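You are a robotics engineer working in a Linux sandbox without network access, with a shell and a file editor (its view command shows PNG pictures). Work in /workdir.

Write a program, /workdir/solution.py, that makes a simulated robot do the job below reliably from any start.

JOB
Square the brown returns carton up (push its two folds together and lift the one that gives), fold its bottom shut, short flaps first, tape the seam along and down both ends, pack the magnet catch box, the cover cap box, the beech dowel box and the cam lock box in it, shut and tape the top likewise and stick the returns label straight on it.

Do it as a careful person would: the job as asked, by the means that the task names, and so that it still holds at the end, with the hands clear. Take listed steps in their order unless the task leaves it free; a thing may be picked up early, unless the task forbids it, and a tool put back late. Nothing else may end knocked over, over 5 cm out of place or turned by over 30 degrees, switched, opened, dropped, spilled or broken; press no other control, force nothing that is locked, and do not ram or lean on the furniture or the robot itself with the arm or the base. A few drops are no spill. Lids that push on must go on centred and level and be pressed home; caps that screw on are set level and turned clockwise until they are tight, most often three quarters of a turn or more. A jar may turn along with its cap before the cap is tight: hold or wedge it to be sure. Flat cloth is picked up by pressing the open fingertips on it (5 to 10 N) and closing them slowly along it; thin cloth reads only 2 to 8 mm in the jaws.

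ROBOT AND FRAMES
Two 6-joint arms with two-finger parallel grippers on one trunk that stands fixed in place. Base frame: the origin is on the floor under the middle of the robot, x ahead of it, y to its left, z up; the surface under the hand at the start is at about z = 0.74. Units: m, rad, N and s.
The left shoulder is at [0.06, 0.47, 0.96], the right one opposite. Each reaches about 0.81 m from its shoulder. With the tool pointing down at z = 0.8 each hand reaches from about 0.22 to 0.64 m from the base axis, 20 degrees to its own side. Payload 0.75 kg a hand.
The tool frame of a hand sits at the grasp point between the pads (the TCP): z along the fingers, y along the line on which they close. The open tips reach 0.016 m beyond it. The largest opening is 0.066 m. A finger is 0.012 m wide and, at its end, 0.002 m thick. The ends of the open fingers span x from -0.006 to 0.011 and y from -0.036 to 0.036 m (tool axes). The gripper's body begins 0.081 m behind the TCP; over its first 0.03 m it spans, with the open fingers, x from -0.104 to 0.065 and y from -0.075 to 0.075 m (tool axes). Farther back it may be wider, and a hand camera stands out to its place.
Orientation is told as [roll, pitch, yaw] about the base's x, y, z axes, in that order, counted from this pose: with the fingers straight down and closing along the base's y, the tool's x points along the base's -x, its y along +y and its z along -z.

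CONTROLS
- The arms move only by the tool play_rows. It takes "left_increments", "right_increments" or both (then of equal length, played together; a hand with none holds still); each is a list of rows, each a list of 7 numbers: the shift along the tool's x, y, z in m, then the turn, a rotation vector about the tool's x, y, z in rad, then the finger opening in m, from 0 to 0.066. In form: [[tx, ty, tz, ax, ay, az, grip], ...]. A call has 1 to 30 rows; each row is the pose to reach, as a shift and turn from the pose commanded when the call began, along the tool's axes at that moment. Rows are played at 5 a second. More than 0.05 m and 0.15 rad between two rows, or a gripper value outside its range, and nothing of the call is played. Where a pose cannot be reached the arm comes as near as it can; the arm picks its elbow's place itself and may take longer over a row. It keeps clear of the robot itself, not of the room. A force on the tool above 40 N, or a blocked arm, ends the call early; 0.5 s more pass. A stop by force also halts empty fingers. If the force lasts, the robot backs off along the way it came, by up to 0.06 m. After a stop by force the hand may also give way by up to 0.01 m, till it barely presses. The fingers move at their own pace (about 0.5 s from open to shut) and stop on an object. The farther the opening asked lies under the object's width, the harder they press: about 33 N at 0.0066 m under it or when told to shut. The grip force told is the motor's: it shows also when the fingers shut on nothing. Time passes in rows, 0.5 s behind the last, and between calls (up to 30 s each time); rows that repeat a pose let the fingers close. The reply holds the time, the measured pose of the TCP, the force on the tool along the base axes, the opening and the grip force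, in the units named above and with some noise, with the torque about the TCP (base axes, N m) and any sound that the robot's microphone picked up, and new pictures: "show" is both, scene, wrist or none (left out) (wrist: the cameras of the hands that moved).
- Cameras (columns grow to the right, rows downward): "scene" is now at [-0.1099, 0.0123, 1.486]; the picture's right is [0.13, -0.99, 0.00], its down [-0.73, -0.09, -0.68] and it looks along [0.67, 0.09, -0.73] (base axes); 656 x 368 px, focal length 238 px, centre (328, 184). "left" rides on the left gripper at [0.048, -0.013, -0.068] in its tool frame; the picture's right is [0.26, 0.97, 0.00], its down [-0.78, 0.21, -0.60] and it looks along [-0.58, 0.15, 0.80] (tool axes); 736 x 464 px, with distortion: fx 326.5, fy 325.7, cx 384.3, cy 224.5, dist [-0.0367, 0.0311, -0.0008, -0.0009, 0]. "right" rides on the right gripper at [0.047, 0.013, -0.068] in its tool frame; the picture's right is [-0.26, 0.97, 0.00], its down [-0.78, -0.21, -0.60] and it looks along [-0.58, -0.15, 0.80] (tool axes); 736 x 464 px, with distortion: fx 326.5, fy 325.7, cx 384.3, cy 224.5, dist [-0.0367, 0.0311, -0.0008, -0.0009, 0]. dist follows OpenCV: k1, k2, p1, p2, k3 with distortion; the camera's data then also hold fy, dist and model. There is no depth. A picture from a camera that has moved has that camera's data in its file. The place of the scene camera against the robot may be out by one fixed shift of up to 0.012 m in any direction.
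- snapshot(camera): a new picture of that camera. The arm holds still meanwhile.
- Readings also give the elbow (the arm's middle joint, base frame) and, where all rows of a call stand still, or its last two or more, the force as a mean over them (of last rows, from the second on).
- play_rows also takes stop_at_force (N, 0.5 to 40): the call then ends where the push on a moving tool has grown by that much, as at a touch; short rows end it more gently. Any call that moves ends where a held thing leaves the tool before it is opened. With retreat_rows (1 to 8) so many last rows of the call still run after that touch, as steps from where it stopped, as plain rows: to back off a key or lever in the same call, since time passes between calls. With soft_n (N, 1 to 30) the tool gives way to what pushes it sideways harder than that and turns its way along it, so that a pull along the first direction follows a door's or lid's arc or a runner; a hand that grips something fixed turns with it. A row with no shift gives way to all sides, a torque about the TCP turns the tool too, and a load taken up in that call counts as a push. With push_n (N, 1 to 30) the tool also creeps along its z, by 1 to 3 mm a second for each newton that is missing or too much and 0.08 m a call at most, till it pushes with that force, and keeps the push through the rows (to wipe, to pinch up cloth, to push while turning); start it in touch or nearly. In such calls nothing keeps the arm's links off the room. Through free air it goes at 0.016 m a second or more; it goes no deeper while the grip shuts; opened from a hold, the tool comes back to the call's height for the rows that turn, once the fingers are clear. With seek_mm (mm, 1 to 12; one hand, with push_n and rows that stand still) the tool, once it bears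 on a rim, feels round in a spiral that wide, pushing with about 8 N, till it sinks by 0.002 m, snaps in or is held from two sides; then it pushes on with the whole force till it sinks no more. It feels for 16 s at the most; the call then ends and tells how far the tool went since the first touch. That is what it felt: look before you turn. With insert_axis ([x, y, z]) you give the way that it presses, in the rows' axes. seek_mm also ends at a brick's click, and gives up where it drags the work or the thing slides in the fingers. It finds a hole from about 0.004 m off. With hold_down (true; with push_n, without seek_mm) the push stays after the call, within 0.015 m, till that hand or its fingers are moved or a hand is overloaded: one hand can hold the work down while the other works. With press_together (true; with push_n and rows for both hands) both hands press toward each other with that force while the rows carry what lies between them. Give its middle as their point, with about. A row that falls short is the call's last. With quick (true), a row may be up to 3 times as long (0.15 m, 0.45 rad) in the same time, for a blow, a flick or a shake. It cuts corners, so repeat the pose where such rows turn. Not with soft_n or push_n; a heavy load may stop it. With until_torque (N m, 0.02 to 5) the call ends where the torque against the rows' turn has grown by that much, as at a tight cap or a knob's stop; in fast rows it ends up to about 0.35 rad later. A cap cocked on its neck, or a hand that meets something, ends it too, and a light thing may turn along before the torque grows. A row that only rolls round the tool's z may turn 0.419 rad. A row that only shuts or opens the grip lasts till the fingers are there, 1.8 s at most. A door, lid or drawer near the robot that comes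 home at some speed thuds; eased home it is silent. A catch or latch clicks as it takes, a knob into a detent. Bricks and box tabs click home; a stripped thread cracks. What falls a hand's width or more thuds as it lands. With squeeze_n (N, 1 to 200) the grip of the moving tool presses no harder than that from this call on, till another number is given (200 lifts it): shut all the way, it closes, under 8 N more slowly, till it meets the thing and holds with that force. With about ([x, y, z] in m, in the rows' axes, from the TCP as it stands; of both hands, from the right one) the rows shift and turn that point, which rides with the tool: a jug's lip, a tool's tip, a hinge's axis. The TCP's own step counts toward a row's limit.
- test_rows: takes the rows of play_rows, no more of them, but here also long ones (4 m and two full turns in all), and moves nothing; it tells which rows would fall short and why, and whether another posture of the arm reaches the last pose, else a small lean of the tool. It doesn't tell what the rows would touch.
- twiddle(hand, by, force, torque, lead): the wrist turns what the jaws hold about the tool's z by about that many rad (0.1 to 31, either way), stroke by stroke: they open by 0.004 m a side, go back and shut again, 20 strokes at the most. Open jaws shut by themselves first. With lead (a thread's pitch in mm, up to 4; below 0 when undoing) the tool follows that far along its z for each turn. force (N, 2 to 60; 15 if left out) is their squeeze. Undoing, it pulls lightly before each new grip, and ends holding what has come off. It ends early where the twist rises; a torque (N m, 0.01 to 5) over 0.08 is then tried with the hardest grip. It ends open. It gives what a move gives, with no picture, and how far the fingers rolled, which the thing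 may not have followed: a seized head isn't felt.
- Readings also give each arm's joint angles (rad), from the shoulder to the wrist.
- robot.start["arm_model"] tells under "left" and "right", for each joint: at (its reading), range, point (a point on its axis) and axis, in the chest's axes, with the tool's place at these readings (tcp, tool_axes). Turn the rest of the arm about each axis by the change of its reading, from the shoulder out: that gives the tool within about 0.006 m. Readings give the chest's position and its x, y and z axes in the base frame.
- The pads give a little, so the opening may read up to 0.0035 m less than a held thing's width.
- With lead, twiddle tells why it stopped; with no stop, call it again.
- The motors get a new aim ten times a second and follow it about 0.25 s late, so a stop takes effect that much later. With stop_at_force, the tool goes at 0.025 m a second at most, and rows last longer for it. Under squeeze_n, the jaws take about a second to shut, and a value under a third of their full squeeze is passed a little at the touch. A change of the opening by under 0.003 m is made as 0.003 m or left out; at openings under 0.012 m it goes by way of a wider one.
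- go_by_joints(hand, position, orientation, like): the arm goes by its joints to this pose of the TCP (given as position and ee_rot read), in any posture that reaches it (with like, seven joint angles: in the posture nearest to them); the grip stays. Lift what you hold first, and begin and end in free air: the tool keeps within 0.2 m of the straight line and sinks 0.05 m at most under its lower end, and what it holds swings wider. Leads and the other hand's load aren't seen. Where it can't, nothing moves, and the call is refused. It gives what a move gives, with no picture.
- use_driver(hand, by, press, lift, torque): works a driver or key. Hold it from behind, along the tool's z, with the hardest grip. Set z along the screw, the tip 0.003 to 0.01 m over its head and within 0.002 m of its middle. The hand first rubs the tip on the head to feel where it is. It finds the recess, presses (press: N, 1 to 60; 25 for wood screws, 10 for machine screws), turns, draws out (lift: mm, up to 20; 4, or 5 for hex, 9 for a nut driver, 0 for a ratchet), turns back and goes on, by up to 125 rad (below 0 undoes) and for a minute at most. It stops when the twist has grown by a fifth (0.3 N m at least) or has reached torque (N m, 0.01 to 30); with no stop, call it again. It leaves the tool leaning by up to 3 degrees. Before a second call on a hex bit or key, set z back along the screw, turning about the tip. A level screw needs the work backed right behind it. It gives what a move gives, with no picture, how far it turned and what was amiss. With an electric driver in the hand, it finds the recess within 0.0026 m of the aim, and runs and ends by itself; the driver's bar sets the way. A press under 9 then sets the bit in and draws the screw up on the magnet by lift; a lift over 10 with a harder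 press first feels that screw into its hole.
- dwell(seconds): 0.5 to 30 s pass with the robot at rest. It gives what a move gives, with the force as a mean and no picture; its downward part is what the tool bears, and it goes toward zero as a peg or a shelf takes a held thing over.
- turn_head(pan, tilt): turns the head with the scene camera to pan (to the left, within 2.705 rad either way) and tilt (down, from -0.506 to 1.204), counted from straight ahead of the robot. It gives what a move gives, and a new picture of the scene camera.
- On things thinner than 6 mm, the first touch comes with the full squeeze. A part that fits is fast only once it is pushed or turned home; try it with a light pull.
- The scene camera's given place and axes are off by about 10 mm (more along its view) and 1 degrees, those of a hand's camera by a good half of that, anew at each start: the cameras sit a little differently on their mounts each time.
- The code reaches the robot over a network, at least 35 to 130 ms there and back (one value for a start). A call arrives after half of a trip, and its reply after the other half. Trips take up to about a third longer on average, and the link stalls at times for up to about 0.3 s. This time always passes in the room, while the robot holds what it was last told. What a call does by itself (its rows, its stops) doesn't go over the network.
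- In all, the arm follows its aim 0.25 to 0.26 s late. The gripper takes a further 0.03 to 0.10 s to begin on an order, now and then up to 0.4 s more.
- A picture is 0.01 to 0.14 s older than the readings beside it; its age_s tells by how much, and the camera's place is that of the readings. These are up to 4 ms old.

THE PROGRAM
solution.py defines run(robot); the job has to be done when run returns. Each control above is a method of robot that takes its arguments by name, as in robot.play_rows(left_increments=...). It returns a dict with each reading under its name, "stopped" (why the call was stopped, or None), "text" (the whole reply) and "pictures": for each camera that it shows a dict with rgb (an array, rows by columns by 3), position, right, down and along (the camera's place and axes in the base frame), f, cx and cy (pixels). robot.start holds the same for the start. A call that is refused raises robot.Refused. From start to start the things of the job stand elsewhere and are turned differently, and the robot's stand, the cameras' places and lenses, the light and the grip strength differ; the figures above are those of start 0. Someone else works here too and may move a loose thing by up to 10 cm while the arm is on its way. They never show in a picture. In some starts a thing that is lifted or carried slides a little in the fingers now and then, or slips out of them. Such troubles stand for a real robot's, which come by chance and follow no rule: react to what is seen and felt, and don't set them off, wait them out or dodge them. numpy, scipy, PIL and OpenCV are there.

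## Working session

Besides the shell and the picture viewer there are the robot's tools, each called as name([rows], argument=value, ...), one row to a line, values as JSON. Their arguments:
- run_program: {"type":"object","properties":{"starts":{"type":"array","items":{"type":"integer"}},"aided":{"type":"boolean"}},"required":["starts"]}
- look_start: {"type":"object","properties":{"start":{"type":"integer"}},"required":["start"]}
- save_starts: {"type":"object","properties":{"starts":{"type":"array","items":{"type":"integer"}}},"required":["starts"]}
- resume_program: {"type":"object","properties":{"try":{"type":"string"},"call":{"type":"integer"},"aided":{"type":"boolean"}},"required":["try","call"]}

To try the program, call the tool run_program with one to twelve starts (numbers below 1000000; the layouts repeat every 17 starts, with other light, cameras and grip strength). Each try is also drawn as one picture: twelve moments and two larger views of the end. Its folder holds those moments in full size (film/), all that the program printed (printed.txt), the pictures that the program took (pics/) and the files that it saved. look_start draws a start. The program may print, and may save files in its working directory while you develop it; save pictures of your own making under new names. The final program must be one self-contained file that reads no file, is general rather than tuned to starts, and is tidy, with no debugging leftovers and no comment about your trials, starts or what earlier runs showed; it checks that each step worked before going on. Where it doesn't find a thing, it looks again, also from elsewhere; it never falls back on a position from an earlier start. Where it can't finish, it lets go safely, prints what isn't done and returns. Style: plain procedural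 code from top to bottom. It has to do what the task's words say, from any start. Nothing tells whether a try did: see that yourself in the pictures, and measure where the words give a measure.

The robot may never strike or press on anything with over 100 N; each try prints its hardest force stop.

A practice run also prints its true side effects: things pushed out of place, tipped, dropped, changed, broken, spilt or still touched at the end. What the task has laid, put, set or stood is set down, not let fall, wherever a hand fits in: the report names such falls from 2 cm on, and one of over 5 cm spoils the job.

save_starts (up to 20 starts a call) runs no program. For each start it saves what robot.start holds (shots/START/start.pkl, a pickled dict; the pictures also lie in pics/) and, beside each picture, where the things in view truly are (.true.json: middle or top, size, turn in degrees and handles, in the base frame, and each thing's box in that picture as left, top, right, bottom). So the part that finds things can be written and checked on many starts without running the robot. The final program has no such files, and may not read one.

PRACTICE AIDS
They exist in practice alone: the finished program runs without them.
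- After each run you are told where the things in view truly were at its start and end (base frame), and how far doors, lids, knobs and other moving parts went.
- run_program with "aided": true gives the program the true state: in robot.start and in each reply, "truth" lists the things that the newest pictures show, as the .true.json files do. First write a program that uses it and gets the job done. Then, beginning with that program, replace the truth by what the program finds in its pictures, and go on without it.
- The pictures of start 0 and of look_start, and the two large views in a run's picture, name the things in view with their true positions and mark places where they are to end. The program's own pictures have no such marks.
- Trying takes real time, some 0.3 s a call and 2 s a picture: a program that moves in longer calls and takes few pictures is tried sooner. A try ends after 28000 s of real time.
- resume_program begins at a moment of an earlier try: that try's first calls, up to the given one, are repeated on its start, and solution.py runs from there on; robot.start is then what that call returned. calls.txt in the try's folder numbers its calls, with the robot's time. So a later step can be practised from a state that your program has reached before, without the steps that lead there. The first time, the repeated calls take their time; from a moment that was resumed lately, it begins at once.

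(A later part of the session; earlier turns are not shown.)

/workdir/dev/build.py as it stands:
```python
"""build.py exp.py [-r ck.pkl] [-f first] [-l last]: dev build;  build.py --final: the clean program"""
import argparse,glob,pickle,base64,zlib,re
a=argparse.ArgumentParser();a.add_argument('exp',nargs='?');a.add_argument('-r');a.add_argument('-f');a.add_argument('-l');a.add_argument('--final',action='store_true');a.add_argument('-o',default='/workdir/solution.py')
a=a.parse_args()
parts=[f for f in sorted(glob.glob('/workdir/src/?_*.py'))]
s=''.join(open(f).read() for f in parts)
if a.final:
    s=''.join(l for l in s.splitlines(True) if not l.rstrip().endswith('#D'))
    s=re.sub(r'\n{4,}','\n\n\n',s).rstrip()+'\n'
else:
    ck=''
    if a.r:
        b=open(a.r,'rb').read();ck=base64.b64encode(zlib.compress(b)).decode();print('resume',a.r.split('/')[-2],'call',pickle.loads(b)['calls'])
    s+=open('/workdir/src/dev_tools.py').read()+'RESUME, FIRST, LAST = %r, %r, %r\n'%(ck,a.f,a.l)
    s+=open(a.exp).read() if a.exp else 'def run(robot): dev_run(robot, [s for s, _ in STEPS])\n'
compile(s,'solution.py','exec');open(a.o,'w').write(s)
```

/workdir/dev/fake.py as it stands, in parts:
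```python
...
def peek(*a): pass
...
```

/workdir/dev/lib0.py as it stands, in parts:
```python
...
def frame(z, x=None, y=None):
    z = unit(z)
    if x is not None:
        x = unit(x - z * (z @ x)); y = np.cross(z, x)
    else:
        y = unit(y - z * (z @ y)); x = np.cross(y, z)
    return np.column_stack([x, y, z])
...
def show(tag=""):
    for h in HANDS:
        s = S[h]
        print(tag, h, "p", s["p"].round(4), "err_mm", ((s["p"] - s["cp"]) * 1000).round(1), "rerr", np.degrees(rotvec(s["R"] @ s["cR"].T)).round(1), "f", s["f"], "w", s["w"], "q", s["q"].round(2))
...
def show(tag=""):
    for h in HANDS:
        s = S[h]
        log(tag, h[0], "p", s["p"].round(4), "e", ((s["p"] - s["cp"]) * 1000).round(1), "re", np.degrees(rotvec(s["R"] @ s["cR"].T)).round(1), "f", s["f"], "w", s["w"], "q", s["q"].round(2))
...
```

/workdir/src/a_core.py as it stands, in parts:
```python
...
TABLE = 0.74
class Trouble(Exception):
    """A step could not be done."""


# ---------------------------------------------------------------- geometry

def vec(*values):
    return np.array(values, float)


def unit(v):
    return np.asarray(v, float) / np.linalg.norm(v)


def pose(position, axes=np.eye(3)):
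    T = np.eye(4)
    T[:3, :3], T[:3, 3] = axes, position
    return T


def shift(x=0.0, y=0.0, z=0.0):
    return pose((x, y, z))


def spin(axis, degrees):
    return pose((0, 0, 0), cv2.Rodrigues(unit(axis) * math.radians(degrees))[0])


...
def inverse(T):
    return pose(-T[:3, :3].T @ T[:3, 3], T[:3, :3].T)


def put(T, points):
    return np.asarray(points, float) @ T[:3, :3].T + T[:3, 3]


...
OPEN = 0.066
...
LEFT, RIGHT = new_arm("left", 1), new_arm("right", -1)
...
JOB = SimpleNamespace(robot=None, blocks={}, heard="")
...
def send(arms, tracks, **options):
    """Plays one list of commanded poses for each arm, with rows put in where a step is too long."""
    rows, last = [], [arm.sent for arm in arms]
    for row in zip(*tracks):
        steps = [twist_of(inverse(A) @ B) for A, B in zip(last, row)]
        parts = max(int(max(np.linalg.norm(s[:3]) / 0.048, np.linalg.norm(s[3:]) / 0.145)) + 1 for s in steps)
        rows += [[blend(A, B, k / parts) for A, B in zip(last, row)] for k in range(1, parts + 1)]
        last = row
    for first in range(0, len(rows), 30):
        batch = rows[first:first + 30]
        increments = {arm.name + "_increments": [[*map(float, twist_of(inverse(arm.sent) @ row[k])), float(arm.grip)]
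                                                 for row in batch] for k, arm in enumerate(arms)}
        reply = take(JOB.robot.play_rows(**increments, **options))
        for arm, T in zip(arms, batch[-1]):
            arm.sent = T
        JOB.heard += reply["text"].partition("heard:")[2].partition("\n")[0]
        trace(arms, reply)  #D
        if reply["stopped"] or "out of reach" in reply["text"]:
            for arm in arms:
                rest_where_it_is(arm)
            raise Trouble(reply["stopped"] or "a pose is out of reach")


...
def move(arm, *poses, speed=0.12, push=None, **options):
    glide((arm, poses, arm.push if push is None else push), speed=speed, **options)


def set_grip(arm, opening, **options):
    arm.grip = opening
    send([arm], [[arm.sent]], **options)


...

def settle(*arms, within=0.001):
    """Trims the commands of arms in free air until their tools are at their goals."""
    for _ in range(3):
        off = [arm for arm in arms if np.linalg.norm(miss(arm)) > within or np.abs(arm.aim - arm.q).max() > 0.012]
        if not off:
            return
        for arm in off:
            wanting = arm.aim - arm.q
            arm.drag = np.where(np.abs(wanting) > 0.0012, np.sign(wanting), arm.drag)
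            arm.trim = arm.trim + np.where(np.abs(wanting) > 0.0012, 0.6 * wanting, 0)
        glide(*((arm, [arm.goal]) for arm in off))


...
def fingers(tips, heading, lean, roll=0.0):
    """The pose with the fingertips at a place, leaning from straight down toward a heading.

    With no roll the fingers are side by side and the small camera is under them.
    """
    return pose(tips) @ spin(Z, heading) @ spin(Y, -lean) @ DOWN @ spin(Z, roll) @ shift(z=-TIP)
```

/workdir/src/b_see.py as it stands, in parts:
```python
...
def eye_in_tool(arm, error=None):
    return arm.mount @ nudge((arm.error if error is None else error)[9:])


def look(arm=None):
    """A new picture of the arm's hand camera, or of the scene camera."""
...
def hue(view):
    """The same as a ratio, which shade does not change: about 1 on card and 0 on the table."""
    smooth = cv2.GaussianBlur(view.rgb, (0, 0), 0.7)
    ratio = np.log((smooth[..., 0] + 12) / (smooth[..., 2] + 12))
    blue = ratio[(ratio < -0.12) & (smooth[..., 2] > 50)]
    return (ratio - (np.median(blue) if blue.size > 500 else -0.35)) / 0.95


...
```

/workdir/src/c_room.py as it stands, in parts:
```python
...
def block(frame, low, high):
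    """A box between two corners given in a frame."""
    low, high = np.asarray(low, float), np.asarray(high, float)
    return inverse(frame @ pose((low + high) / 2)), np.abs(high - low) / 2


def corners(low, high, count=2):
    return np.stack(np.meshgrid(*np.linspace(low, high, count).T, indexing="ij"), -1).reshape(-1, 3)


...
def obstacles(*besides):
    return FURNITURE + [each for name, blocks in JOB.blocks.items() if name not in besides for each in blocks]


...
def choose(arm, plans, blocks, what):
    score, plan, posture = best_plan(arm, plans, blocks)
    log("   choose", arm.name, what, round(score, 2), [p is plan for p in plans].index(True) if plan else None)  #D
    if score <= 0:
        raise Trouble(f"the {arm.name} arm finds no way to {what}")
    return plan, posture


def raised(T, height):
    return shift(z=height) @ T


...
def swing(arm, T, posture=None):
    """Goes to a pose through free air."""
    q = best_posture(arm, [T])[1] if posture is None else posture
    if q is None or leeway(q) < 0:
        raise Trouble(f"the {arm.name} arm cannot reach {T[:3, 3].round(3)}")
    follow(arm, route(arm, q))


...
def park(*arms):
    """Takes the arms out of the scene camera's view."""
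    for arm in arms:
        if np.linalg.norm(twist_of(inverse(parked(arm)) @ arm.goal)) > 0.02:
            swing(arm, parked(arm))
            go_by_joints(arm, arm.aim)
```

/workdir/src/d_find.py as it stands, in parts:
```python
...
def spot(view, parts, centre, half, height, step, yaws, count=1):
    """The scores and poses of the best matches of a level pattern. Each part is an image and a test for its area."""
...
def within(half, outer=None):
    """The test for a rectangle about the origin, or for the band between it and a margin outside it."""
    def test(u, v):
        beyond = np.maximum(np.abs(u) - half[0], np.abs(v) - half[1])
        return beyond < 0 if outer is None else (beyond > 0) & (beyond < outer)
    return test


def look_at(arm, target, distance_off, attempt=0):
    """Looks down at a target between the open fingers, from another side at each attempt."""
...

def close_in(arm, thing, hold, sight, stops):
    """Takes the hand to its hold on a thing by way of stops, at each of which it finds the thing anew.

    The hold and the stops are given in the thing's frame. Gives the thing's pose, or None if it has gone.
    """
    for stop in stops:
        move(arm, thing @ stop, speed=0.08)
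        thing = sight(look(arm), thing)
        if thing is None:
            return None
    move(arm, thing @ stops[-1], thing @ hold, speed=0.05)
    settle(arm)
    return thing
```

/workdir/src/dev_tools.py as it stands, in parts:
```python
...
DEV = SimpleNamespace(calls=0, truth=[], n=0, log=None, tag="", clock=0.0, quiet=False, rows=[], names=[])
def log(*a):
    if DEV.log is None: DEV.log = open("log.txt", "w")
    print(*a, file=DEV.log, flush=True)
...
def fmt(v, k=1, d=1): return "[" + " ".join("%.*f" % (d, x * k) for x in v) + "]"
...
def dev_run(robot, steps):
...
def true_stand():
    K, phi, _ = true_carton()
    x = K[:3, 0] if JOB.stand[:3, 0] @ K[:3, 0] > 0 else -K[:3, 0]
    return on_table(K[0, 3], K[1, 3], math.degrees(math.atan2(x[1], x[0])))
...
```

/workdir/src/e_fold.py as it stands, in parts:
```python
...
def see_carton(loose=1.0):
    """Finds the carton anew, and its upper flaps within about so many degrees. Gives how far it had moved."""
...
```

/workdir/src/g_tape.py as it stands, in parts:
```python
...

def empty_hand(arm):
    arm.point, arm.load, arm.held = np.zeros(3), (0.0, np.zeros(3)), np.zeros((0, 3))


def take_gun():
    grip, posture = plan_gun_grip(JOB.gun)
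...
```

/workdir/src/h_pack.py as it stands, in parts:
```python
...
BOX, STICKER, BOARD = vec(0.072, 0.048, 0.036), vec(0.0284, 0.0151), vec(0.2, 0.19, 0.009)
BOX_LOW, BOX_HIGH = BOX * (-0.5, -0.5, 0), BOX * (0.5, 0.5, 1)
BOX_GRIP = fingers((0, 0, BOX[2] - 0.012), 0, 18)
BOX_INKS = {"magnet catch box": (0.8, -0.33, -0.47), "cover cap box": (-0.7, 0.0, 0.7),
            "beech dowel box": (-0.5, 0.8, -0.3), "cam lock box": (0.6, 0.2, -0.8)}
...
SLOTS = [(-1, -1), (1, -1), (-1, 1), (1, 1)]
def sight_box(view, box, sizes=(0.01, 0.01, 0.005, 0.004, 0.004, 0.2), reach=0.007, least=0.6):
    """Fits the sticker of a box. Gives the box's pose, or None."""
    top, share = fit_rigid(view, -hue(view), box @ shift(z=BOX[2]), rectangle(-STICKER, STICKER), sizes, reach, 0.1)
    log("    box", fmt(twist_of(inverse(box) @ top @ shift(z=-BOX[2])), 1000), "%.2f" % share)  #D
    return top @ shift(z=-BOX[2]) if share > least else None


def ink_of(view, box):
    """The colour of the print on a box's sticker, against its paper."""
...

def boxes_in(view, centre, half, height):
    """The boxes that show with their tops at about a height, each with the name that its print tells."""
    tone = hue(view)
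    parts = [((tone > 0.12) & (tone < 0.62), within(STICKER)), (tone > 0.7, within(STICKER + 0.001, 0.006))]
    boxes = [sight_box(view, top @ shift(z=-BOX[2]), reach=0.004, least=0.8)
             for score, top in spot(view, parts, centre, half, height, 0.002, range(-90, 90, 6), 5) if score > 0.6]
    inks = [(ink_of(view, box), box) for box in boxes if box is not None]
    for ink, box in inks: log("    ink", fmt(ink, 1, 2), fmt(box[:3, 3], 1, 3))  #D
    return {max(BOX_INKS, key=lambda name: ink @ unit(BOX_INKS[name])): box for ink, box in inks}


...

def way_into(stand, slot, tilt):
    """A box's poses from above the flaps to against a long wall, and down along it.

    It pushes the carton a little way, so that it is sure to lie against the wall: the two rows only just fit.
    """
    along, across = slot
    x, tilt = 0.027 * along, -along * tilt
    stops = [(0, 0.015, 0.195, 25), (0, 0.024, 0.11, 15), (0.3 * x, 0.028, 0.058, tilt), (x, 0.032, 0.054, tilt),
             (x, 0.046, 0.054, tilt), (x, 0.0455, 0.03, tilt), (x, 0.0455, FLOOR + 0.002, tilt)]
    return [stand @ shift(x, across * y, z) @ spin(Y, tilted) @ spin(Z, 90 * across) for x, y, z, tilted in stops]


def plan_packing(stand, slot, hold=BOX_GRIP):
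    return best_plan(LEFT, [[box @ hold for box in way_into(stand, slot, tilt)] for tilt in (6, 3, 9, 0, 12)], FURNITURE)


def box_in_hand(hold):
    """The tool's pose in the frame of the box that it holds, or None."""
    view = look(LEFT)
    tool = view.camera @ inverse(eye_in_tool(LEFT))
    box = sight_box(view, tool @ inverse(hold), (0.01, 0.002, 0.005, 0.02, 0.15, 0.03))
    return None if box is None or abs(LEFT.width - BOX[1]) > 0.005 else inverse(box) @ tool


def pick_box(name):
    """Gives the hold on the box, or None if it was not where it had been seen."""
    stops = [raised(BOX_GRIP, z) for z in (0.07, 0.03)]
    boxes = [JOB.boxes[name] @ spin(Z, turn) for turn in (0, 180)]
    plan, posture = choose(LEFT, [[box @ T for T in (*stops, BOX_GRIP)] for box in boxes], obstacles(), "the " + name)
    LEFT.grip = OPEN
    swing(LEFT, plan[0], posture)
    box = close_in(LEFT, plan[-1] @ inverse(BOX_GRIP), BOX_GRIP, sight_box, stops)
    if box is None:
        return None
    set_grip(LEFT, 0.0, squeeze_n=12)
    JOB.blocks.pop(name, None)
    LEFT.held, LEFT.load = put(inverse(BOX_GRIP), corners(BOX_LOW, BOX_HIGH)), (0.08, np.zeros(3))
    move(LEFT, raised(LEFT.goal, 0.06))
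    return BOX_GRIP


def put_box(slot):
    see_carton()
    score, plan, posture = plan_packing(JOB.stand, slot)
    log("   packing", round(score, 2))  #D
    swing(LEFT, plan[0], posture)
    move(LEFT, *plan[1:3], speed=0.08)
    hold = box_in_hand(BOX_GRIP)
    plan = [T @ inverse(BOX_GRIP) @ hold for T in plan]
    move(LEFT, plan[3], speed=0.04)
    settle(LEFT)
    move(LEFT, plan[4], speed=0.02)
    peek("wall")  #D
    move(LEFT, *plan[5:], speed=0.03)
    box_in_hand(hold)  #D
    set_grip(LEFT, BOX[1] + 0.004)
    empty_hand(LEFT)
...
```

resume_program(try="061_start3", call=413, aided=true)

```text
start 3: the program ran to its end; ended at 744 s after 69 calls; force stops 0; side effects: none; picture: runs/062_start3/film.png
truly, at the start (base frame, m): brown returns carton middle [0.41, 0.005, 0.742], turned -90.0 degrees; magnet catch box middle [0.447, 0.315, 0.767], turned 159.0 degrees; brown returns carton inside top [0.365, 0.005, 0.818], turned -90.0 degrees; cover cap box middle [0.35, 0.353, 0.767], turned 159.0 degrees; beech dowel box middle [0.412, 0.225, 0.767], turned 159.0 degrees; cam lock box middle [0.315, 0.263, 0.767], turned 159.0 degrees; returns label middle [0.514, -0.335, 0.815], turned -90.0 degrees; returns board middle [0.381, 0.289, 0.744], turned 159.0 degrees; brown returns carton back bottom flap middle [0.321, -0.145, 0.751], turned to 0.0 degrees (shut 90.0, open 0.0); brown returns carton front bottom flap middle [0.321, 0.005, 0.742], turned to 0.0 degrees (shut 90.0, open 0.0); brown returns carton back wall middle [0.41, -0.145, 0.751], turned to 178.0 degrees (shut 90.0, open 0.0); brown returns carton left bottom flap middle [0.325, 0.035, 0.748], turned to 0.0 degrees (shut 90.0, open 0.0); brown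 returns carton left wall middle [0.41, 0.035, 0.748], turned to 2.0 degrees (shut 90.0, open 0.0); brown returns carton back top flap middle [0.499, -0.145, 0.751], turned to 0.0 degrees (shut 90.0, open 0.0); brown returns carton front top flap middle [0.499, 0.005, 0.742], turned to 0.0 degrees (shut 90.0, open 0.0); brown returns carton left top flap middle [0.495, 0.035, 0.748], turned to 0.0 degrees (shut 90.0, open 0.0)
truly, at the end (base frame, m): brown returns carton middle [0.448, 0.048, 0.792], turned -52.0 degrees; magnet catch box middle [0.435, 0.001, 0.765], turned -142.0 degrees; brown returns carton inside top [0.387, 0.001, 0.748], turned -52.0 degrees; cover cap box middle [0.401, 0.043, 0.765], turned -139.0 degrees; beech dowel box middle [0.41, 0.228, 0.767], turned 160.0 degrees; cam lock box middle [0.315, 0.263, 0.767], turned 159.0 degrees; returns label middle [0.514, -0.335, 0.815], turned -90.0 degrees; returns board middle [0.381, 0.289, 0.744], turned 159.0 degrees; brown returns carton left top flap middle [0.322, 0.083, 0.877], turned to 0.0 degrees (shut 90.0, open 0.0); brown returns carton front top flap middle [0.466, 0.063, 0.874], turned to -36.9 degrees (shut 90.0, open 0.0); brown returns carton left wall middle [0.322, 0.083, 0.792], turned to 88.2 degrees (shut 90.0, open 0.0); brown returns carton left bottom flap middle [0.347, 0.054, 0.746], turned to 90.0 degrees (shut 90.0, open 0.0); brown returns carton back bottom flap middle [0.36, -0.027, 0.742], turned to 90.3 degrees (shut 90.0, open 0.0); brown returns carton back wall middle [0.33, -0.05, 0.792], turned to 91.8 degrees (shut 90.0, open 0.0); brown returns carton right bottom flap middle [0.43, -0.056, 0.746], turned to 90.0 degrees (shut 90.0, open 0.0); brown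 returns carton back top flap middle [0.311, -0.065, 0.873], turned to -37.7 degrees (shut 90.0, open 0.0)
truly, parts that move: brown returns carton back bottom flap turns from 90 (shut) to 0 (open) degrees: 0 at the start, 0 to 90.4 on the way, 90.3 at the end; brown returns carton front bottom flap turns from 90 (shut) to 0 (open) degrees: 0 at the start, 0 to 90.3 on the way, 90.2 at the end; brown returns carton back wall turns from 90 (shut) to 0 (open) degrees: 178 at the start, 91.8 to 178 on the way, 91.8 at the end; brown returns carton left bottom flap turns from 90 (shut) to 0 (open) degrees: 0 at the start, 0 to 90.8 on the way, 90 at the end; brown returns carton left wall turns from 90 (shut) to 0 (open) degrees: 2 at the start, 2 to 88.2 on the way, 88.2 at the end; brown returns carton back top flap turns from 90 (shut) to 0 (open) degrees: 0 at the start, -68.5 to 0.3 on the way, -37.7 at the end; brown returns carton front top flap turns from 90 (shut) to 0 (open) degrees: 0 at the start, -67 to 1 on the way, -36.9 at the end; brown returns carton left top flap turns from 90 (shut) to 0 (open) degrees: 0 at the start, 0 to 0 on the way, 0 at the end
FAILED <run_path>.Trouble: stopped in row 3 (left hand): the held thing left the tool; the commanded pose is now the measured one
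```

```bash
cd /workdir; dev/lg 062 pack 200 | grep -v "^    [0-9]* [lr] p" | grep -v "ink \|route" | tail -70
```

```text
== pack call 413 t=0 real 0
   choose left look at a thing 1.0 2
  v001l_pack t=647 
    box [-1.5 -0.1 2.3 -0.0 0.0 -55.1] 1.00
    box [0.2 -1.2 2.0 0.1 0.1 46.3] 0.93
    box [0.5 0.4 2.4 -0.0 -0.0 48.2] 0.98
    box [2.8 0.1 -9.1 -0.0 0.5 42.1] 0.59
    box [0.0 0.0 0.0 0.0 0.0 0.0] 0.00
   choose left look at a thing 1.0 1
  v002l_pack t=654 
    box [-1.5 0.5 2.6 -0.0 0.0 -53.9] 1.00
    box [-0.2 -0.6 3.0 0.2 0.0 47.3] 0.93
    box [0.4 0.7 3.0 -0.0 -0.0 -53.3] 0.98
    box [1.4 -0.4 -7.2 -0.0 0.4 42.4] 0.61
    box [2.5 -0.2 -7.2 0.0 0.4 -48.6] 0.55
   choose left look at a thing 1.0 1
  v003l_pack t=663 
    box [-0.2 0.5 2.5 -0.2 0.0 -54.2] 1.00
    box [-1.2 0.2 3.0 -0.0 0.0 -59.3] 0.96
    box [-1.4 0.3 2.4 0.0 -0.0 49.7] 1.00
    box [0.0 0.4 3.4 -0.2 -0.0 49.7] 1.00
   choose left the magnet catch box 0.99 0
  v004l_pack t=668 
    box [-1.5 -1.1 0.0 -0.1 -0.0 -0.0] 1.00
  v005l_pack t=669 
    box [0.2 0.4 0.5 -0.6 -0.8 -1.0] 1.00
  v006s_pack t=677 K[0.373 -0.013 0.792] x[-0.66 0.75 -0.00] z[-0.00 0.00 1.00] phi=88.2 bb=90 fb=90 ft=-37 lb=90
    carton (0.373 -0.011 130.9) skew -1.6 flaps [-40 -39 -2 0] share 0.96 ERR [0.7 2.7] -0.3 skew -1.8
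   packing 0.82
  v007l_pack t=684 
    box [2.1 -0.0 0.7 -5.1 -11.9 -6.3] 0.98
  v008s_wall t=687 K[0.379 -0.009 0.792] x[-0.66 0.75 0.00] z[0.00 -0.00 1.00] phi=88.2 bb=90 fb=90 ft=-37 lb=90 rb=91
  v009l_pack t=689 
    box [-0.0 -0.0 -0.0 -0.8 0.3 -0.3] 0.98
  v010s_s t=694 K[0.380 -0.007 0.792] x[-0.66 0.75 0.00] z[0.00 0.00 1.00] phi=88.2 bt=-38 fb=90 ft=-37 lb=90
[('mag', '[-26.6 -37.9 25.0]', 8)]
   choose left the cover cap box 0.25 0
  v011l_pack t=699 
    box [0.2 0.1 0.2 -0.1 0.0 0.3] 1.00
  v012l_pack t=701 
    box [0.1 0.2 -0.0 -0.2 -0.4 -0.3] 0.98
  v013s_pack t=708 K[0.380 -0.007 0.793] x[-0.66 0.75 -0.00] z[-0.00 0.00 1.00] phi=88.2 bb=90 fb=90 ft=-37 lb=90
    carton (0.381 -0.004 131.2) skew -1.7 flaps [-40 -39 -2 0] share 0.94 ERR [1.4 3.0] -0.2 skew -1.8
   packing 0.87
  v014l_pack t=716 
    box [1.2 0.0 -2.7 -4.3 33.9 -9.2] 0.98
  v015s_wall t=721 K[0.385 0.001 0.792] x[-0.63 0.78 -0.00] z[-0.00 0.00 1.00] phi=88.2 bb=90 bt=-38 fb=90 ft=-37 lb=90 rb=90
  v016l_pack t=724 
    box [0.1 0.0 -0.1 -0.6 1.3 -0.2] 0.96
  v017s_s t=729 K[0.389 -0.001 0.792] x[-0.62 0.79 0.00] z[-0.00 -0.00 1.00] phi=88.2 bt=-38 fb=90 ft=-37 lb=90
[('mag', '[-27.1 -37.6 25.0]', 8), ('cov', '[27.0 -36.9 25.0]', 7)]
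   choose left the beech dowel box 0.67 0
  v018l_pack t=734 
    box [-1.4 0.5 -0.5 -0.0 -0.0 -4.2] 1.00
  v019l_pack t=735 
    box [-0.2 0.5 0.7 -0.1 -0.8 -0.1] 1.00
    !! stopped in row 3 (left hand): the held thing left the tool; the commanded pose is now the measured one stopped in row 3 (left hand): the held thing left the tool; the commanded pose is now the 
FAILED <run_path>.Trouble: stopped in row 3 (left hand): the held thing left the tool; the commanded pose is now the measured one ['line 1663, in dev_run', 'line 1709, in pack', 'line 1552, in pick_bo
```

```bash
cd /workdir; dev/lg 062 pack 170 | tail -22; tail -5 runs/062_start3/calls.txt | cut -c1-250
```

```text
    468 l p[0.396 0.046 0.778] e[-0.4 1.7 2.3] r[0.1 -0.1 0.3] f[-3 6 5] w51.6 q[1.0 0.9 1.1 -0.3 1.2 1.9]
    469 l p[0.386 0.035 0.818] e[-0.4 -0.2 -2.1] r[0.1 0.3 -0.1] f[-1 3 -4] w51.6 q[1.1 0.9 1.0 -0.3 1.3 1.9]
    470 l p[0.383 0.012 0.957] e[-0.6 -0.6 -2.3] r[0.1 0.1 -0.1] f[6 -12 1] w51.6 q[1.1 0.5 1.3 -0.5 1.1 2.1]
  v017s_s t=729 K[0.389 -0.001 0.792] x[-0.62 0.79 0.00] z[-0.00 -0.00 1.00] phi=88.2 bt=-38 fb=90 ft=-37 lb=90
[('mag', '[-27.1 -37.6 25.0]', 8), ('cov', '[27.0 -36.9 25.0]', 7)]
   choose left the beech dowel box 0.67 0
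    route 2 -0.001 [0.025 0.013]
    472 l p[0.410 0.226 0.847] e[0.7 1.0 1.2] r[0.0 -0.2 0.3] f[1 -1 3] w65.6 q[0.7 0.2 2.0 -0.2 0.6 0.4]
    473 l p[0.410 0.227 0.846] e[0.4 1.4 0.5] r[-0.1 -0.0 0.4] f[1 -1 2] w65.6 q[0.7 0.2 2.0 -0.1 0.6 0.4]
  v018l_pack t=734 
    box [-1.4 0.5 -0.5 -0.0 -0.0 -4.2] 1.00
    475 l p[0.410 0.227 0.806] e[1.2 1.1 1.6] r[-0.1 -0.0 0.2] f[3 -1 3] w65.6 q[0.6 0.3 2.1 -0.2 0.4 0.5]
  v019l_pack t=735 
    box [-0.2 0.5 0.7 -0.1 -0.8 -0.1] 1.00
    477 l p[0.410 0.228 0.777] e[1.3 1.0 1.8] r[0.1 -0.3 0.3] f[2 -1 2] w65.6 q[0.7 0.4 2.1 -0.2 0.3 0.5]
    478 l p[0.408 0.225 0.776] e[-0.4 -1.8 -0.0] r[-0.2 -0.1 -0.1] f[1 -0 4] w65.6 q[0.7 0.4 2.1 -0.2 0.3 0.5]
    479 l p[0.407 0.226 0.774] e[-1.0 -0.5 -1.4] r[0.0 0.1 -0.2] f[2 -2 3] w65.6 q[0.7 0.4 2.1 -0.2 0.3 0.5]
    480 l p[0.408 0.228 0.775] e[0.1 1.5 -0.4] r[0.1 0.3 0.1] f[-3 1 -4] w65.6 q[0.6 0.4 2.1 -0.2 0.3 0.5]
    481 l p[0.410 0.227 0.777] e[1.9 0.6 1.4] r[-0.0 0.0 0.2] f[-1 -0 0] w46.8 q[0.6 0.4 2.1 -0.2 0.3 0.5]
    482 l p[0.410 0.227 0.839] e[1.4 0.3 3.2] r[-0.1 -0.1 0.1] f[1 -0 -0] w23.2 q[0.6 0.2 2.0 -0.1 0.5 0.4]
    !! stopped in row 3 (left hand): the held thing left the tool; the commanded pose is now the measured one stopped in row 3 (left hand): the held thing left the tool; 
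FAILED <run_path>.Trouble: stopped in row 3 (left hand): the held thing left the tool; the commanded pose is now the measured one ['line 1663, in dev_run', 'line 1709, in
478 737.4 s play_rows
479 738.2 s play_rows
480 738.9 s play_rows
481 741.2 s play_rows
482 743.5 s play_rows
```

```bash
cd /workdir; python3 - <<'E'
s=open('src/a_core.py').read()
s=s.replace('''    """A step could not be done."""
''','''    """A step could not be done."""


class Lost(Trouble):
    """A thing is not where it was last seen, or has left the fingers."""
''')
s=s.replace('''            raise Trouble(reply["stopped"] or "a pose is out of reach")
''','''            raise (Lost if "left the tool" in reply["text"] else Trouble)(reply["stopped"] or "a pose is out of reach")
''')
s=s.replace("def settle(*arms, within=0.001):","def settle(*arms, within=0.002):")
open('src/a_core.py','w').write(s)

s=open('src/d_find.py').read()
i=s.index("def close_in(")
s=s[:i]+'''def close_in(arm, thing, hold, sight, stops):
    """Takes the hand to its hold on a thing by way of stops, at each of which it finds the thing anew.

    The hold and the stops are given in the thing's frame. Gives the thing's pose.
    """
    for stop in stops:
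        move(arm, thing @ stop, speed=0.08)
        thing = sight(look(arm), thing)
        if thing is None:
            raise Lost("a thing is no longer where it was seen")
    move(arm, thing @ stops[-1], thing @ hold, speed=0.05)
    settle(arm)
    return thing


def empty_hand(arm):
    arm.point, arm.load, arm.held = np.zeros(3), (0.0, np.zeros(3)), np.zeros((0, 3))


def either(found, otherwise):
    return otherwise if found is None else found
'''
open('src/d_find.py','w').write(s)

s=open('src/g_tape.py').read()
s=s.replace('''def empty_hand(arm):
    arm.point, arm.load, arm.held = np.zeros(3), (0.0, np.zeros(3)), np.zeros((0, 3))


''','')
open('src/g_tape.py','w').write(s)

s=open('src/h_pack.py').read()
i=s.index("def boxes_in("); j=s.index("def way_into(")
s=s[:i]+'''def boxes_in(view, centre, height):
    """The boxes that show with their tops at about a height, each with the name that its print tells."""
    tone = hue(view)
    parts = [((tone > 0.12) & (tone < 0.62), within(STICKER)), (tone > 0.7, within(STICKER + 0.001, 0.006))]
    boxes = [sight_box(view, top @ shift(z=-BOX[2]), (0.01, 0.01, 0.008, 0.03, 0.03, 0.2), 0.004, 0.8)
             for score, top in spot(view, parts, centre, 0.22, height, 0.002, range(-90, 90, 6), 5) if score > 0.6]
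    inks = [(ink_of(view, box), box) for box in boxes if box is not None]
    for ink, box in inks: log("    ink", fmt(ink, 1, 2), fmt(box[:3, 3], 1, 3))  #D
    return {max(BOX_INKS, key=lambda name: ink @ unit(BOX_INKS[name])): box for ink, box in inks}


def survey_boxes(names, place):
    """Finds the named boxes about a place, and notes all others that show."""
    for attempt in range(6):
        view = look_at(LEFT, vec(*place[:2], TABLE + 0.04), 0.36 + 0.02 * attempt, attempt)
        found = boxes_in(view, place[:2], TABLE + BOX[2] + 0.008)
        for name, box in found.items():
            JOB.boxes[name], JOB.blocks[name] = box, [block(box, BOX_LOW, BOX_HIGH)]
        names = [name for name in names if name not in found]
        if not names:
            return
    raise Trouble(f"the {names[0]} is not to be seen")


'''+s[j:]
i=s.index("def box_in_hand(")
s=s[:i]+'''def box_in_hand(hold):
    """The tool's pose in the frame of the box that it holds."""
    view = look(LEFT)
    if abs(LEFT.width - BOX[1]) > 0.005:
        raise Lost("the box is not between the fingers")
    tool = view.camera @ inverse(eye_in_tool(LEFT))
    box = sight_box(view, tool @ inverse(hold), (0.01, 0.002, 0.005, 0.02, 0.15, 0.03))
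    return hold if box is None else inverse(box) @ tool


def pick_box(name, just_seen):
    """Glare may hide the sticker from close by; a box that was just seen twice in one place is then taken there."""
    stops = [raised(BOX_GRIP, z) for z in (0.07, 0.03)]
    boxes = [JOB.boxes[name] @ spin(Z, turn) for turn in (0, 180)]
    plan, posture = choose(LEFT, [[box @ T for T in (*stops, BOX_GRIP)] for box in boxes], obstacles(), "the " + name)
    LEFT.grip = OPEN
    swing(LEFT, plan[0], posture)
    close_in(LEFT, plan[-1] @ inverse(BOX_GRIP), BOX_GRIP,
             lambda view, box: either(sight_box(view, box), box if just_seen else None), stops)
    set_grip(LEFT, 0.0, squeeze_n=12)
    del JOB.blocks[name]
    LEFT.held, LEFT.load = put(inverse(BOX_GRIP), corners(BOX_LOW, BOX_HIGH)), (0.08, np.zeros(3))
    move(LEFT, raised(LEFT.goal, 0.06))
    return box_in_hand(BOX_GRIP)


def put_box(slot, hold):
    """Lowers the held box into its slot. Gives where it was set down."""
    see_carton()
    score, plan, posture = plan_packing(JOB.stand, slot)
    log("   packing", round(score, 2))  #D
    if score <= 0:
        raise Trouble("the left arm finds no way into the carton")
    boxes = [T @ inverse(BOX_GRIP) for T in plan]
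    swing(LEFT, plan[0], posture)
    move(LEFT, plan[1], boxes[2] @ hold, speed=0.08)
    for farther in (0.0, 0.005, 0.01):
        hold, wall = box_in_hand(hold), pose(farther * slot[1] * JOB.stand[:3, 1])
        move(LEFT, boxes[3] @ hold, speed=0.04)
        settle(LEFT)
        move(LEFT, wall @ boxes[4] @ hold, speed=0.02)
        peek("wall")  #D
        move(LEFT, *[wall @ boxes[5] @ hold] * 2, speed=0.03)
        if (LEFT.pose @ inverse(box_in_hand(hold)) - boxes[5])[2, 3] < 0.007:
            break
        move(LEFT, boxes[3] @ hold, speed=0.04)
    else:
        raise Trouble("a box does not go down into the carton")
    move(LEFT, wall @ boxes[6] @ hold, speed=0.03)
    set_grip(LEFT, BOX[1] + 0.004)
    empty_hand(LEFT)
    move(LEFT, wall @ plan[5], plan[3], speed=0.05)
    move(LEFT, *plan[2::-1])
    return wall @ boxes[6]


def pack_box(name, slot):
    steady = False
    for _ in range(6):
        try:
            JOB.boxes[name] = put_box(slot, pick_box(name, steady))
            return
        except Lost as why:
            log("   LOST", why)  #D
            before = JOB.boxes[name][:3, 3]
            place = LEFT.pose[:3, 3] if len(LEFT.held) else before
            empty_hand(LEFT)
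            survey_boxes([name], place)
            steady = np.linalg.norm(JOB.boxes[name][:3, 3] - before) < 0.005
    raise Trouble(f"the {name} cannot be held")
'''
open('src/h_pack.py','w').write(s)
E
cat > dev/w3.py <<'E'
def pack():
    survey_boxes(list(BOX_INKS), JOB.board[:3, 3])
def one(k):
    def f():
        pack_box(list(BOX_INKS)[k], SLOTS[k]); peek("s"); S = true_stand()
        log([(t["name"][:3], fmt(put(inverse(S), t["centre"]), 1000), t["tilt"]) for t in DEV.truth if t["name"].endswith(" box") and abs(t["centre"][1]) < 0.12])
    f.__name__ = "box%d" % k
    return f
def check():
    v = look_at(LEFT, put(JOB.stand, 0.04 * Z), 0.33); log({n: fmt(put(inverse(JOB.stand), b[:3, 3]), 1000) for n, b in boxes_in(v, JOB.stand[:2, 3], TABLE + BOX[2] + 0.008).items()})
    park(LEFT); see_carton(8)
def run(robot): dev_run(robot, [calibrate, pack, *map(one, range(4)), check, fold_short_flaps, fold_long_flaps])
E
python3 dev/build.py dev/w3.py -r runs/061_start3/ck_pack.pkl
```

```text
resume 061_start3 call 413
```

resume_program(try="061_start3", call=413, aided=true)

```text
start 3: the program ran to its end; ended at 810 s after 137 calls; force stops 0; side effects: returns cams is still touched; picture: runs/063_start3/film.png
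truly, at the start (base frame, m): brown returns carton middle [0.41, 0.005, 0.742], turned -90.0 degrees; magnet catch box middle [0.447, 0.315, 0.767], turned 159.0 degrees; brown returns carton inside top [0.365, 0.005, 0.818], turned -90.0 degrees; cover cap box middle [0.35, 0.353, 0.767], turned 159.0 degrees; beech dowel box middle [0.412, 0.225, 0.767], turned 159.0 degrees; cam lock box middle [0.315, 0.263, 0.767], turned 159.0 degrees; returns label middle [0.514, -0.335, 0.815], turned -90.0 degrees; returns board middle [0.381, 0.289, 0.744], turned 159.0 degrees; brown returns carton back bottom flap middle [0.321, -0.145, 0.751], turned to 0.0 degrees (shut 90.0, open 0.0); brown returns carton front bottom flap middle [0.321, 0.005, 0.742], turned to 0.0 degrees (shut 90.0, open 0.0); brown returns carton back wall middle [0.41, -0.145, 0.751], turned to 178.0 degrees (shut 90.0, open 0.0); brown returns carton left bottom flap middle [0.325, 0.035, 0.748], turned to 0.0 degrees (shut 90.0, open 0.0); brown returns carton left wall middle [0.41, 0.035, 0.748], turned to 2.0 degrees (shut 90.0, open 0.0); brown returns carton back top flap middle [0.499, -0.145, 0.751], turned to 0.0 degrees (shut 90.0, open 0.0); brown returns carton front top flap middle [0.499, 0.005, 0.742], turned to 0.0 degrees (shut 90.0, open 0.0); brown returns carton left top flap middle [0.495, 0.035, 0.748], turned to 0.0 degrees (shut 90.0, open 0.0)
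truly, at the end (base frame, m): brown returns carton middle [0.449, 0.049, 0.792], turned -57.0 degrees; magnet catch box middle [0.432, 0.003, 0.765], turned -144.0 degrees; cover cap box middle [0.404, 0.05, 0.765], turned -147.0 degrees; beech dowel box middle [0.366, -0.034, 0.764], turned 33.0 degrees; cam lock box middle [0.354, 0.004, 0.808], turned 38.0 degrees; returns label middle [0.514, -0.335, 0.815], turned -90.0 degrees; brown returns carton back wall middle [0.323, -0.039, 0.792], turned to 91.9 degrees (shut 90.0, open 0.0); brown returns carton back top flap middle [0.303, -0.051, 0.873], turned to -37.6 degrees (shut 90.0, open 0.0); brown returns carton back bottom flap middle [0.355, -0.018, 0.742], turned to 90.2 degrees (shut 90.0, open 0.0); brown returns carton left wall middle [0.328, 0.095, 0.792], turned to 88.1 degrees (shut 90.0, open 0.0); brown returns carton left bottom flap middle [0.35, 0.063, 0.746], turned to 89.9 degrees (shut 90.0, open 0.0); brown returns carton left top flap middle [0.328, 0.095, 0.877], turned to -0.2 degrees (shut 90.0, open 0.0); brown returns carton right bottom flap middle [0.423, -0.053, 0.746], turned to 89.9 degrees (shut 90.0, open 0.0); brown returns carton right wall middle [0.444, -0.084, 0.792], turned to 88.1 degrees (shut 90.0, open 0.0); brown returns carton front top flap middle [0.469, 0.061, 0.874], turned to -36.8 degrees (shut 90.0, open 0.0); brown returns carton right top flap middle [0.444, -0.084, 0.877], turned to 0.0 degrees (shut 90.0, open 0.0)
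truly, parts that move: brown returns carton back bottom flap turns from 90 (shut) to 0 (open) degrees: 0 at the start, 0 to 90.3 on the way, 90.2 at the end; brown returns carton front bottom flap turns from 90 (shut) to 0 (open) degrees: 0 at the start, 0 to 90.3 on the way, 90.2 at the end; brown returns carton back wall turns from 90 (shut) to 0 (open) degrees: 178 at the start, 91.8 to 178 on the way, 91.9 at the end; brown returns carton left bottom flap turns from 90 (shut) to 0 (open) degrees: 0 at the start, 0 to 90.3 on the way, 89.9 at the end; brown returns carton left wall turns from 90 (shut) to 0 (open) degrees: 2 at the start, 2 to 88.2 on the way, 88.1 at the end; brown returns carton back top flap turns from 90 (shut) to 0 (open) degrees: 0 at the start, -37.8 to 0 on the way, -37.6 at the end; brown returns carton front top flap turns from 90 (shut) to 0 (open) degrees: 0 at the start, -36.9 to 0 on the way, -36.8 at the end; brown returns carton left top flap turns from 90 (shut) to 0 (open) degrees: 0 at the start, -0.2 to 0 on the way, -0.2 at the end
FAILED <run_path>.Trouble: a box does not go down into the carton
```

```bash
cd /workdir; dev/lg 063 box0 200 | grep -v "^    [0-9]* [lr] p" | grep -v "ink \|route\|l_box" | tail -70 | cut -c1-160
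```

```text
== box0 call 419 t=652 real 9
   choose left the magnet catch box 1.0 0
    box [-0.9 -0.8 -0.8 -0.2 -0.4 -3.7] 1.00
    box [0.0 0.1 0.5 -0.5 -1.3 -0.9] 0.98
    box [-0.4 0.0 0.9 -3.0 -6.8 -8.4] 0.96
  v007s_box0 t=664 K[0.373 -0.013 0.792] x[-0.66 0.75 -0.00] z[-0.00 0.00 1.00] phi=88.2 bb=90 fb=90 ft=-37 lb=90
    carton (0.373 -0.011 130.9) skew -1.6 flaps [-40 -39 -2 0] share 0.96 ERR [0.8 2.6] -0.3 skew -1.8
   packing 0.82
    box [0.0 0.0 -0.0 -0.2 0.6 0.4] 0.96
  v009s_wall t=675 K[0.381 -0.007 0.792] x[-0.66 0.75 0.00] z[-0.00 -0.00 1.00] phi=88.2 bb=90 fb=90 ft=-37 lb=90 rb=91
    box [-0.0 -0.0 0.0 -0.1 0.1 -0.1] 0.96
  v011s_s t=682 K[0.382 -0.006 0.792] x[-0.66 0.75 0.00] z[0.00 -0.00 1.00] phi=88.2 bt=-38 fb=90 ft=-37 lb=90
[('mag', '[-26.0 -37.7 25.0]', 8)]
== box1 call 444 t=682 real 55
   choose left the cover cap box 0.27 0
    box [0.2 -0.4 -0.4 -0.1 -0.1 -1.0] 1.00
    box [-0.1 0.3 0.3 -0.3 -0.7 0.1] 0.96
    !! stopped in row 3 (left hand): the held thing left the tool; the commanded pose is now the measured one stopped in row 3 (left hand): the held thing left 
   LOST stopped in row 3 (left hand): the held thing left the tool; the commanded pose is now the measured one
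   choose left look at a thing 0.85 0
    box [-2.4 0.2 4.1 -5.2 2.3 51.2] 1.00
    box [-0.3 0.5 4.9 0.7 0.1 -39.2] 0.96
    box [-0.3 0.8 4.3 -7.8 1.1 46.3] 1.00
   choose left the cover cap box 0.26 0
    box [-0.8 0.2 -0.6 -0.1 -0.1 -3.9] 1.00
    box [-0.2 0.2 0.1 -0.5 -0.6 -1.2] 1.00
    box [-2.5 0.0 -1.9 -5.0 2.5 -11.5] 0.96
  v018s_box1 t=710 K[0.382 -0.006 0.792] x[-0.66 0.75 -0.00] z[-0.00 0.00 1.00] phi=88.2 bt=-38 fb=90 ft=-37 lb=90
    carton (0.383 -0.003 130.9) skew -1.8 flaps [-40 -39 -2 0] share 0.94 ERR [1.3 3.2] -0.3 skew -1.8
   packing 0.87
    box [-0.0 -0.0 0.0 -0.4 0.4 0.2] 0.96
  v020s_wall t=721 K[0.385 0.003 0.792] x[-0.62 0.79 -0.00] z[-0.00 0.00 1.00] phi=88.2 bb=90 fb=90 ft=-37 lb=90 rb=90
    box [0.0 -0.0 -0.0 -0.8 1.8 0.4] 0.98
  v022s_s t=731 K[0.391 -0.001 0.792] x[-0.61 0.79 -0.00] z[-0.00 -0.00 1.00] phi=88.2 bt=-38 fb=90 ft=-37 lb=90
[('mag', '[-26.7 -37.8 25.0]', 8), ('cov', '[28.7 -36.6 25.0]', 8)]
== box2 call 482 t=731 real 116
   choose left the beech dowel box 0.65 0
    box [-2.3 0.8 -1.1 0.1 -0.6 -4.5] 1.00
    box [-0.0 0.1 0.4 0.3 -1.4 -1.2] 0.96
    box [0.5 0.2 1.5 1.5 -10.1 1.7] 0.96
  v026s_box2 t=742 K[0.391 -0.001 0.793] x[-0.61 0.79 -0.00] z[-0.00 0.00 1.00] phi=88.2 bb=90 bt=-38 ft=-37 lb=90 rb=90
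    carton (0.392 0.002 127.4) skew -2.0 flaps [-40 -39 -2 1] share 0.94 ERR [1.1 3.3] -0.6 skew -1.8
   packing 0.88
    box [0.1 0.0 -0.0 0.3 -0.2 -0.2] 0.95
  v028s_wall t=755 K[0.391 -0.001 0.792] x[-0.61 0.79 -0.00] z[-0.00 0.00 1.00] phi=88.2 bb=90 bt=-38 fb=90 lb=90 rb=90
    box [-0.1 -0.0 0.0 -0.8 1.7 0.3] 0.93
  v030s_s t=763 K[0.390 -0.001 0.792] x[-0.61 0.79 0.00] z[0.00 -0.00 1.00] phi=88.2 bb=90 bt=-38 ft=-37 lb=90
[('mag', '[-26.7 -38.1 25.0]', 8), ('cov', '[28.7 -36.8 25.0]', 8), ('bee', '[-21.5 38.8 24.0]', 6)]
== box3 call 508 t=763 real 156
   choose left the cam lock box 0.6 0
    box [-1.4 1.3 -0.6 0.2 -0.2 -0.5] 1.00
    box [0.1 0.1 0.5 0.5 -0.9 -2.1] 0.96
    box [-1.0 0.3 0.2 4.3 -8.0 0.1] 0.96
  v034s_box3 t=778 K[0.391 -0.001 0.792] x[-0.61 0.79 -0.00] z[-0.00 0.00 1.00] phi=88.2 bb=90 bt=-38 fb=90 ft=-37 lb=90
    carton (0.392 0.002 127.4) skew -1.9 flaps [-40 -39 -2 0] share 0.95 ERR [1.3 3.0] -0.4 skew -1.8
   packing 0.96
    box [0.1 0.1 -0.1 2.5 -0.2 -0.4] 0.89
  v036s_wall t=791 K[0.391 -0.001 0.792] x[-0.61 0.79 -0.00] z[-0.00 -0.00 1.00] phi=88.2 bb=90 bt=-38 fb=90 lb=90 rb=90
    box [-0.4 0.9 1.5 39.0 -1.7 8.9] 0.96
    box [-0.1 1.1 1.5 42.1 -6.8 9.2] 0.96
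  v039s_wall t=798 K[0.384 -0.001 0.792] x[-0.63 0.78 0.00] z[-0.00 -0.00 1.00] phi=88.2 bb=90 bt=-38 lb=90 rb=90
    box [-0.3 0.6 0.4 24.8 4.3 4.7] 0.96
    box [-0.0 0.8 0.4 27.9 0.0 5.3] 0.96
  v042s_wall t=806 K[0.379 -0.004 0.792] x[-0.62 0.79 -0.00] z[0.00 0.00 1.00] phi=88.1 bb=90 bt=-38 lb=90 rb=90
    box [-0.2 0.2 0.2 7.3 1.2 0.9] 0.96
FAILED <run_path>.Trouble: a box does not go down into the carton ['line 1698, in dev_run', 'line 1737, in f', 'line 1599, in pack_box', 'line 1586, in put_box'
```

```bash
cd /workdir; sed -n '/^== box2/,/^== box3/p' runs/063_start3/log.txt | tail -19 | cut -c1-130;  sed -n '/^== box3/,$p' runs/063_start3/log.txt | sed -n '/packing/,$p' | head -16| cut -c1-130; python3 dev/mont.py runs/063_start3/v029l* runs/063_start3/v035l* runs/063_start3/v037l* runs/063_start3/v030s* -c 2 -s 0.8
```

```text
    494 l p[0.373 0.005 0.956] e[-0.6 3.7 -0.8] r[0.2 0.2 0.1] f[2 -3 2] w46.8 q[0.8 0.4 1.4 0.4 0.9 -1.9]
    495 l p[0.373 -0.016 0.817] e[1.1 1.5 -3.1] r[0.1 0.1 0.2] f[-8 10 1] w46.8 q[0.9 0.8 1.2 0.4 1.0 -1.8]
  v027l_box2 t=751 
    box [0.1 0.0 -0.0 0.3 -0.2 -0.2] 0.95
    497 l p[0.380 -0.033 0.813] e[-0.7 1.9 -3.2] r[0.2 0.1 0.1] f[-9 12 0] w46.8 q[0.9 0.9 1.0 0.4 1.0 -1.8]
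    498 l p[0.380 -0.034 0.814] e[0.0 0.1 -2.3] r[0.3 0.1 0.0] f[-10 12 1] w46.8 q[0.9 0.9 1.0 0.4 1.0 -1.7]
    499 l p[0.381 -0.035 0.816] e[0.3 -0.6 0.2] r[-0.0 0.0 0.1] f[10 -13 -3] w46.8 q[0.9 0.9 1.0 0.4 1.0 -1.7]
    500 l p[0.370 -0.043 0.815] e[0.9 0.6 -0.9] r[-0.2 -0.1 -0.1] f[10 -11 -3] w46.8 q[0.9 0.9 1.0 0.4 1.0 -1.7]
  v028s_wall t=755 K[0.391 -0.001 0.792] x[-0.61 0.79 -0.00] z[-0.00 0.00 1.00] phi=88.2 bb=90 bt=-38 fb=90 lb=90 rb=90
    502 l p[0.371 -0.042 0.791] e[1.4 0.7 -0.5] r[0.1 0.1 0.0] f[1 0 2] w46.8 q[0.9 0.9 1.0 0.4 1.0 -1.7]
  v029l_box2 t=757 
    box [-0.1 -0.0 0.0 -0.8 1.7 0.3] 0.93
    504 l p[0.371 -0.043 0.772] e[1.5 0.2 1.2] r[-0.2 -0.0 -0.1] f[4 -2 6] w47.0 q[0.9 0.9 1.0 0.4 0.9 -1.8]
    505 l p[0.370 -0.042 0.770] e[0.9 0.5 -1.1] r[-0.1 0.2 -0.1] f[-1 1 2] w52.0 q[0.9 0.9 1.0 0.4 0.9 -1.8]
    506 l p[0.380 -0.034 0.811] e[0.5 1.0 -6.0] r[0.5 0.3 -0.0] f[-0 0 -4] w52.0 q[0.9 0.9 1.0 0.4 1.0 -1.8]
    507 l p[0.376 0.004 0.954] e[2.4 2.4 -3.0] r[0.2 0.2 0.2] f[8 -9 1] w52.0 q[0.8 0.4 1.4 0.4 0.9 -1.9]
  v030s_s t=763 K[0.390 -0.001 0.792] x[-0.61 0.79 0.00] z[0.00 -0.00 1.00] phi=88.2 bb=90 bt=-38 ft=-37 lb=90
[('mag', '[-26.7 -38.1 25.0]', 8), ('cov', '[28.7 -36.8 25.0]', 8), ('bee', '[-21.5 38.8 24.0]', 6)]
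== box3 call 508 t=763 real 156
   packing 0.96
    route 2 0.0 [0.059 0.009]
    522 l p[0.375 0.004 0.951] e[1.2 2.8 -6.0] r[0.5 0.3 0.1] f[-8 9 -4] w47.4 q[0.8 0.4 1.4 0.4 0.9 -1.9]
    523 l p[0.364 -0.007 0.817] e[0.1 2.4 -4.8] r[0.5 0.0 0.2] f[-11 13 -2] w47.4 q[0.9 0.9 0.9 0.3 1.3 -1.6]
  v035l_box3 t=788 
    box [0.1 0.1 -0.1 2.5 -0.2 -0.4] 0.89
    525 l p[0.349 0.005 0.813] e[-0.0 1.5 -4.9] r[0.3 0.3 0.3] f[10 -12 -3] w47.4 q[0.9 0.8 1.1 0.3 1.2 -1.7]
    526 l p[0.349 0.003 0.816] e[0.3 0.1 -1.4] r[0.1 0.0 -0.1] f[-3 2 -5] w47.4 q[0.9 0.8 1.1 0.3 1.2 -1.7]
    527 l p[0.340 -0.006 0.818] e[2.4 -1.1 0.0] r[-0.1 -0.4 0.1] f[10 -11 -4] w47.4 q[0.9 0.8 1.1 0.3 1.2 -1.6]
  v036s_wall t=791 K[0.391 -0.001 0.792] x[-0.61 0.79 -0.00] z[-0.00 -0.00 1.00] phi=88.2 bb=90 bt=-38 fb=90 lb=90 rb=90
    529 l p[0.339 -0.006 0.801] e[0.6 -1.4 7.5] r[-0.5 -0.3 -0.3] f[3 -2 12] w48.0 q[0.9 0.9 1.1 0.3 1.2 -1.7]
  v037l_box3 t=792 
    box [-0.4 0.9 1.5 39.0 -1.7 8.9] 0.96
    531 l p[0.347 0.005 0.812] e[-2.2 1.0 -5.8] r[0.6 0.1 -0.5] f[-2 1 -6] w47.8 q[0.9 0.8 1.1 0.3 1.2 -1.7]
  v038l_box3 t=794 
    box [-0.1 1.1 1.5 42.1 -6.8 9.2] 0.96
```

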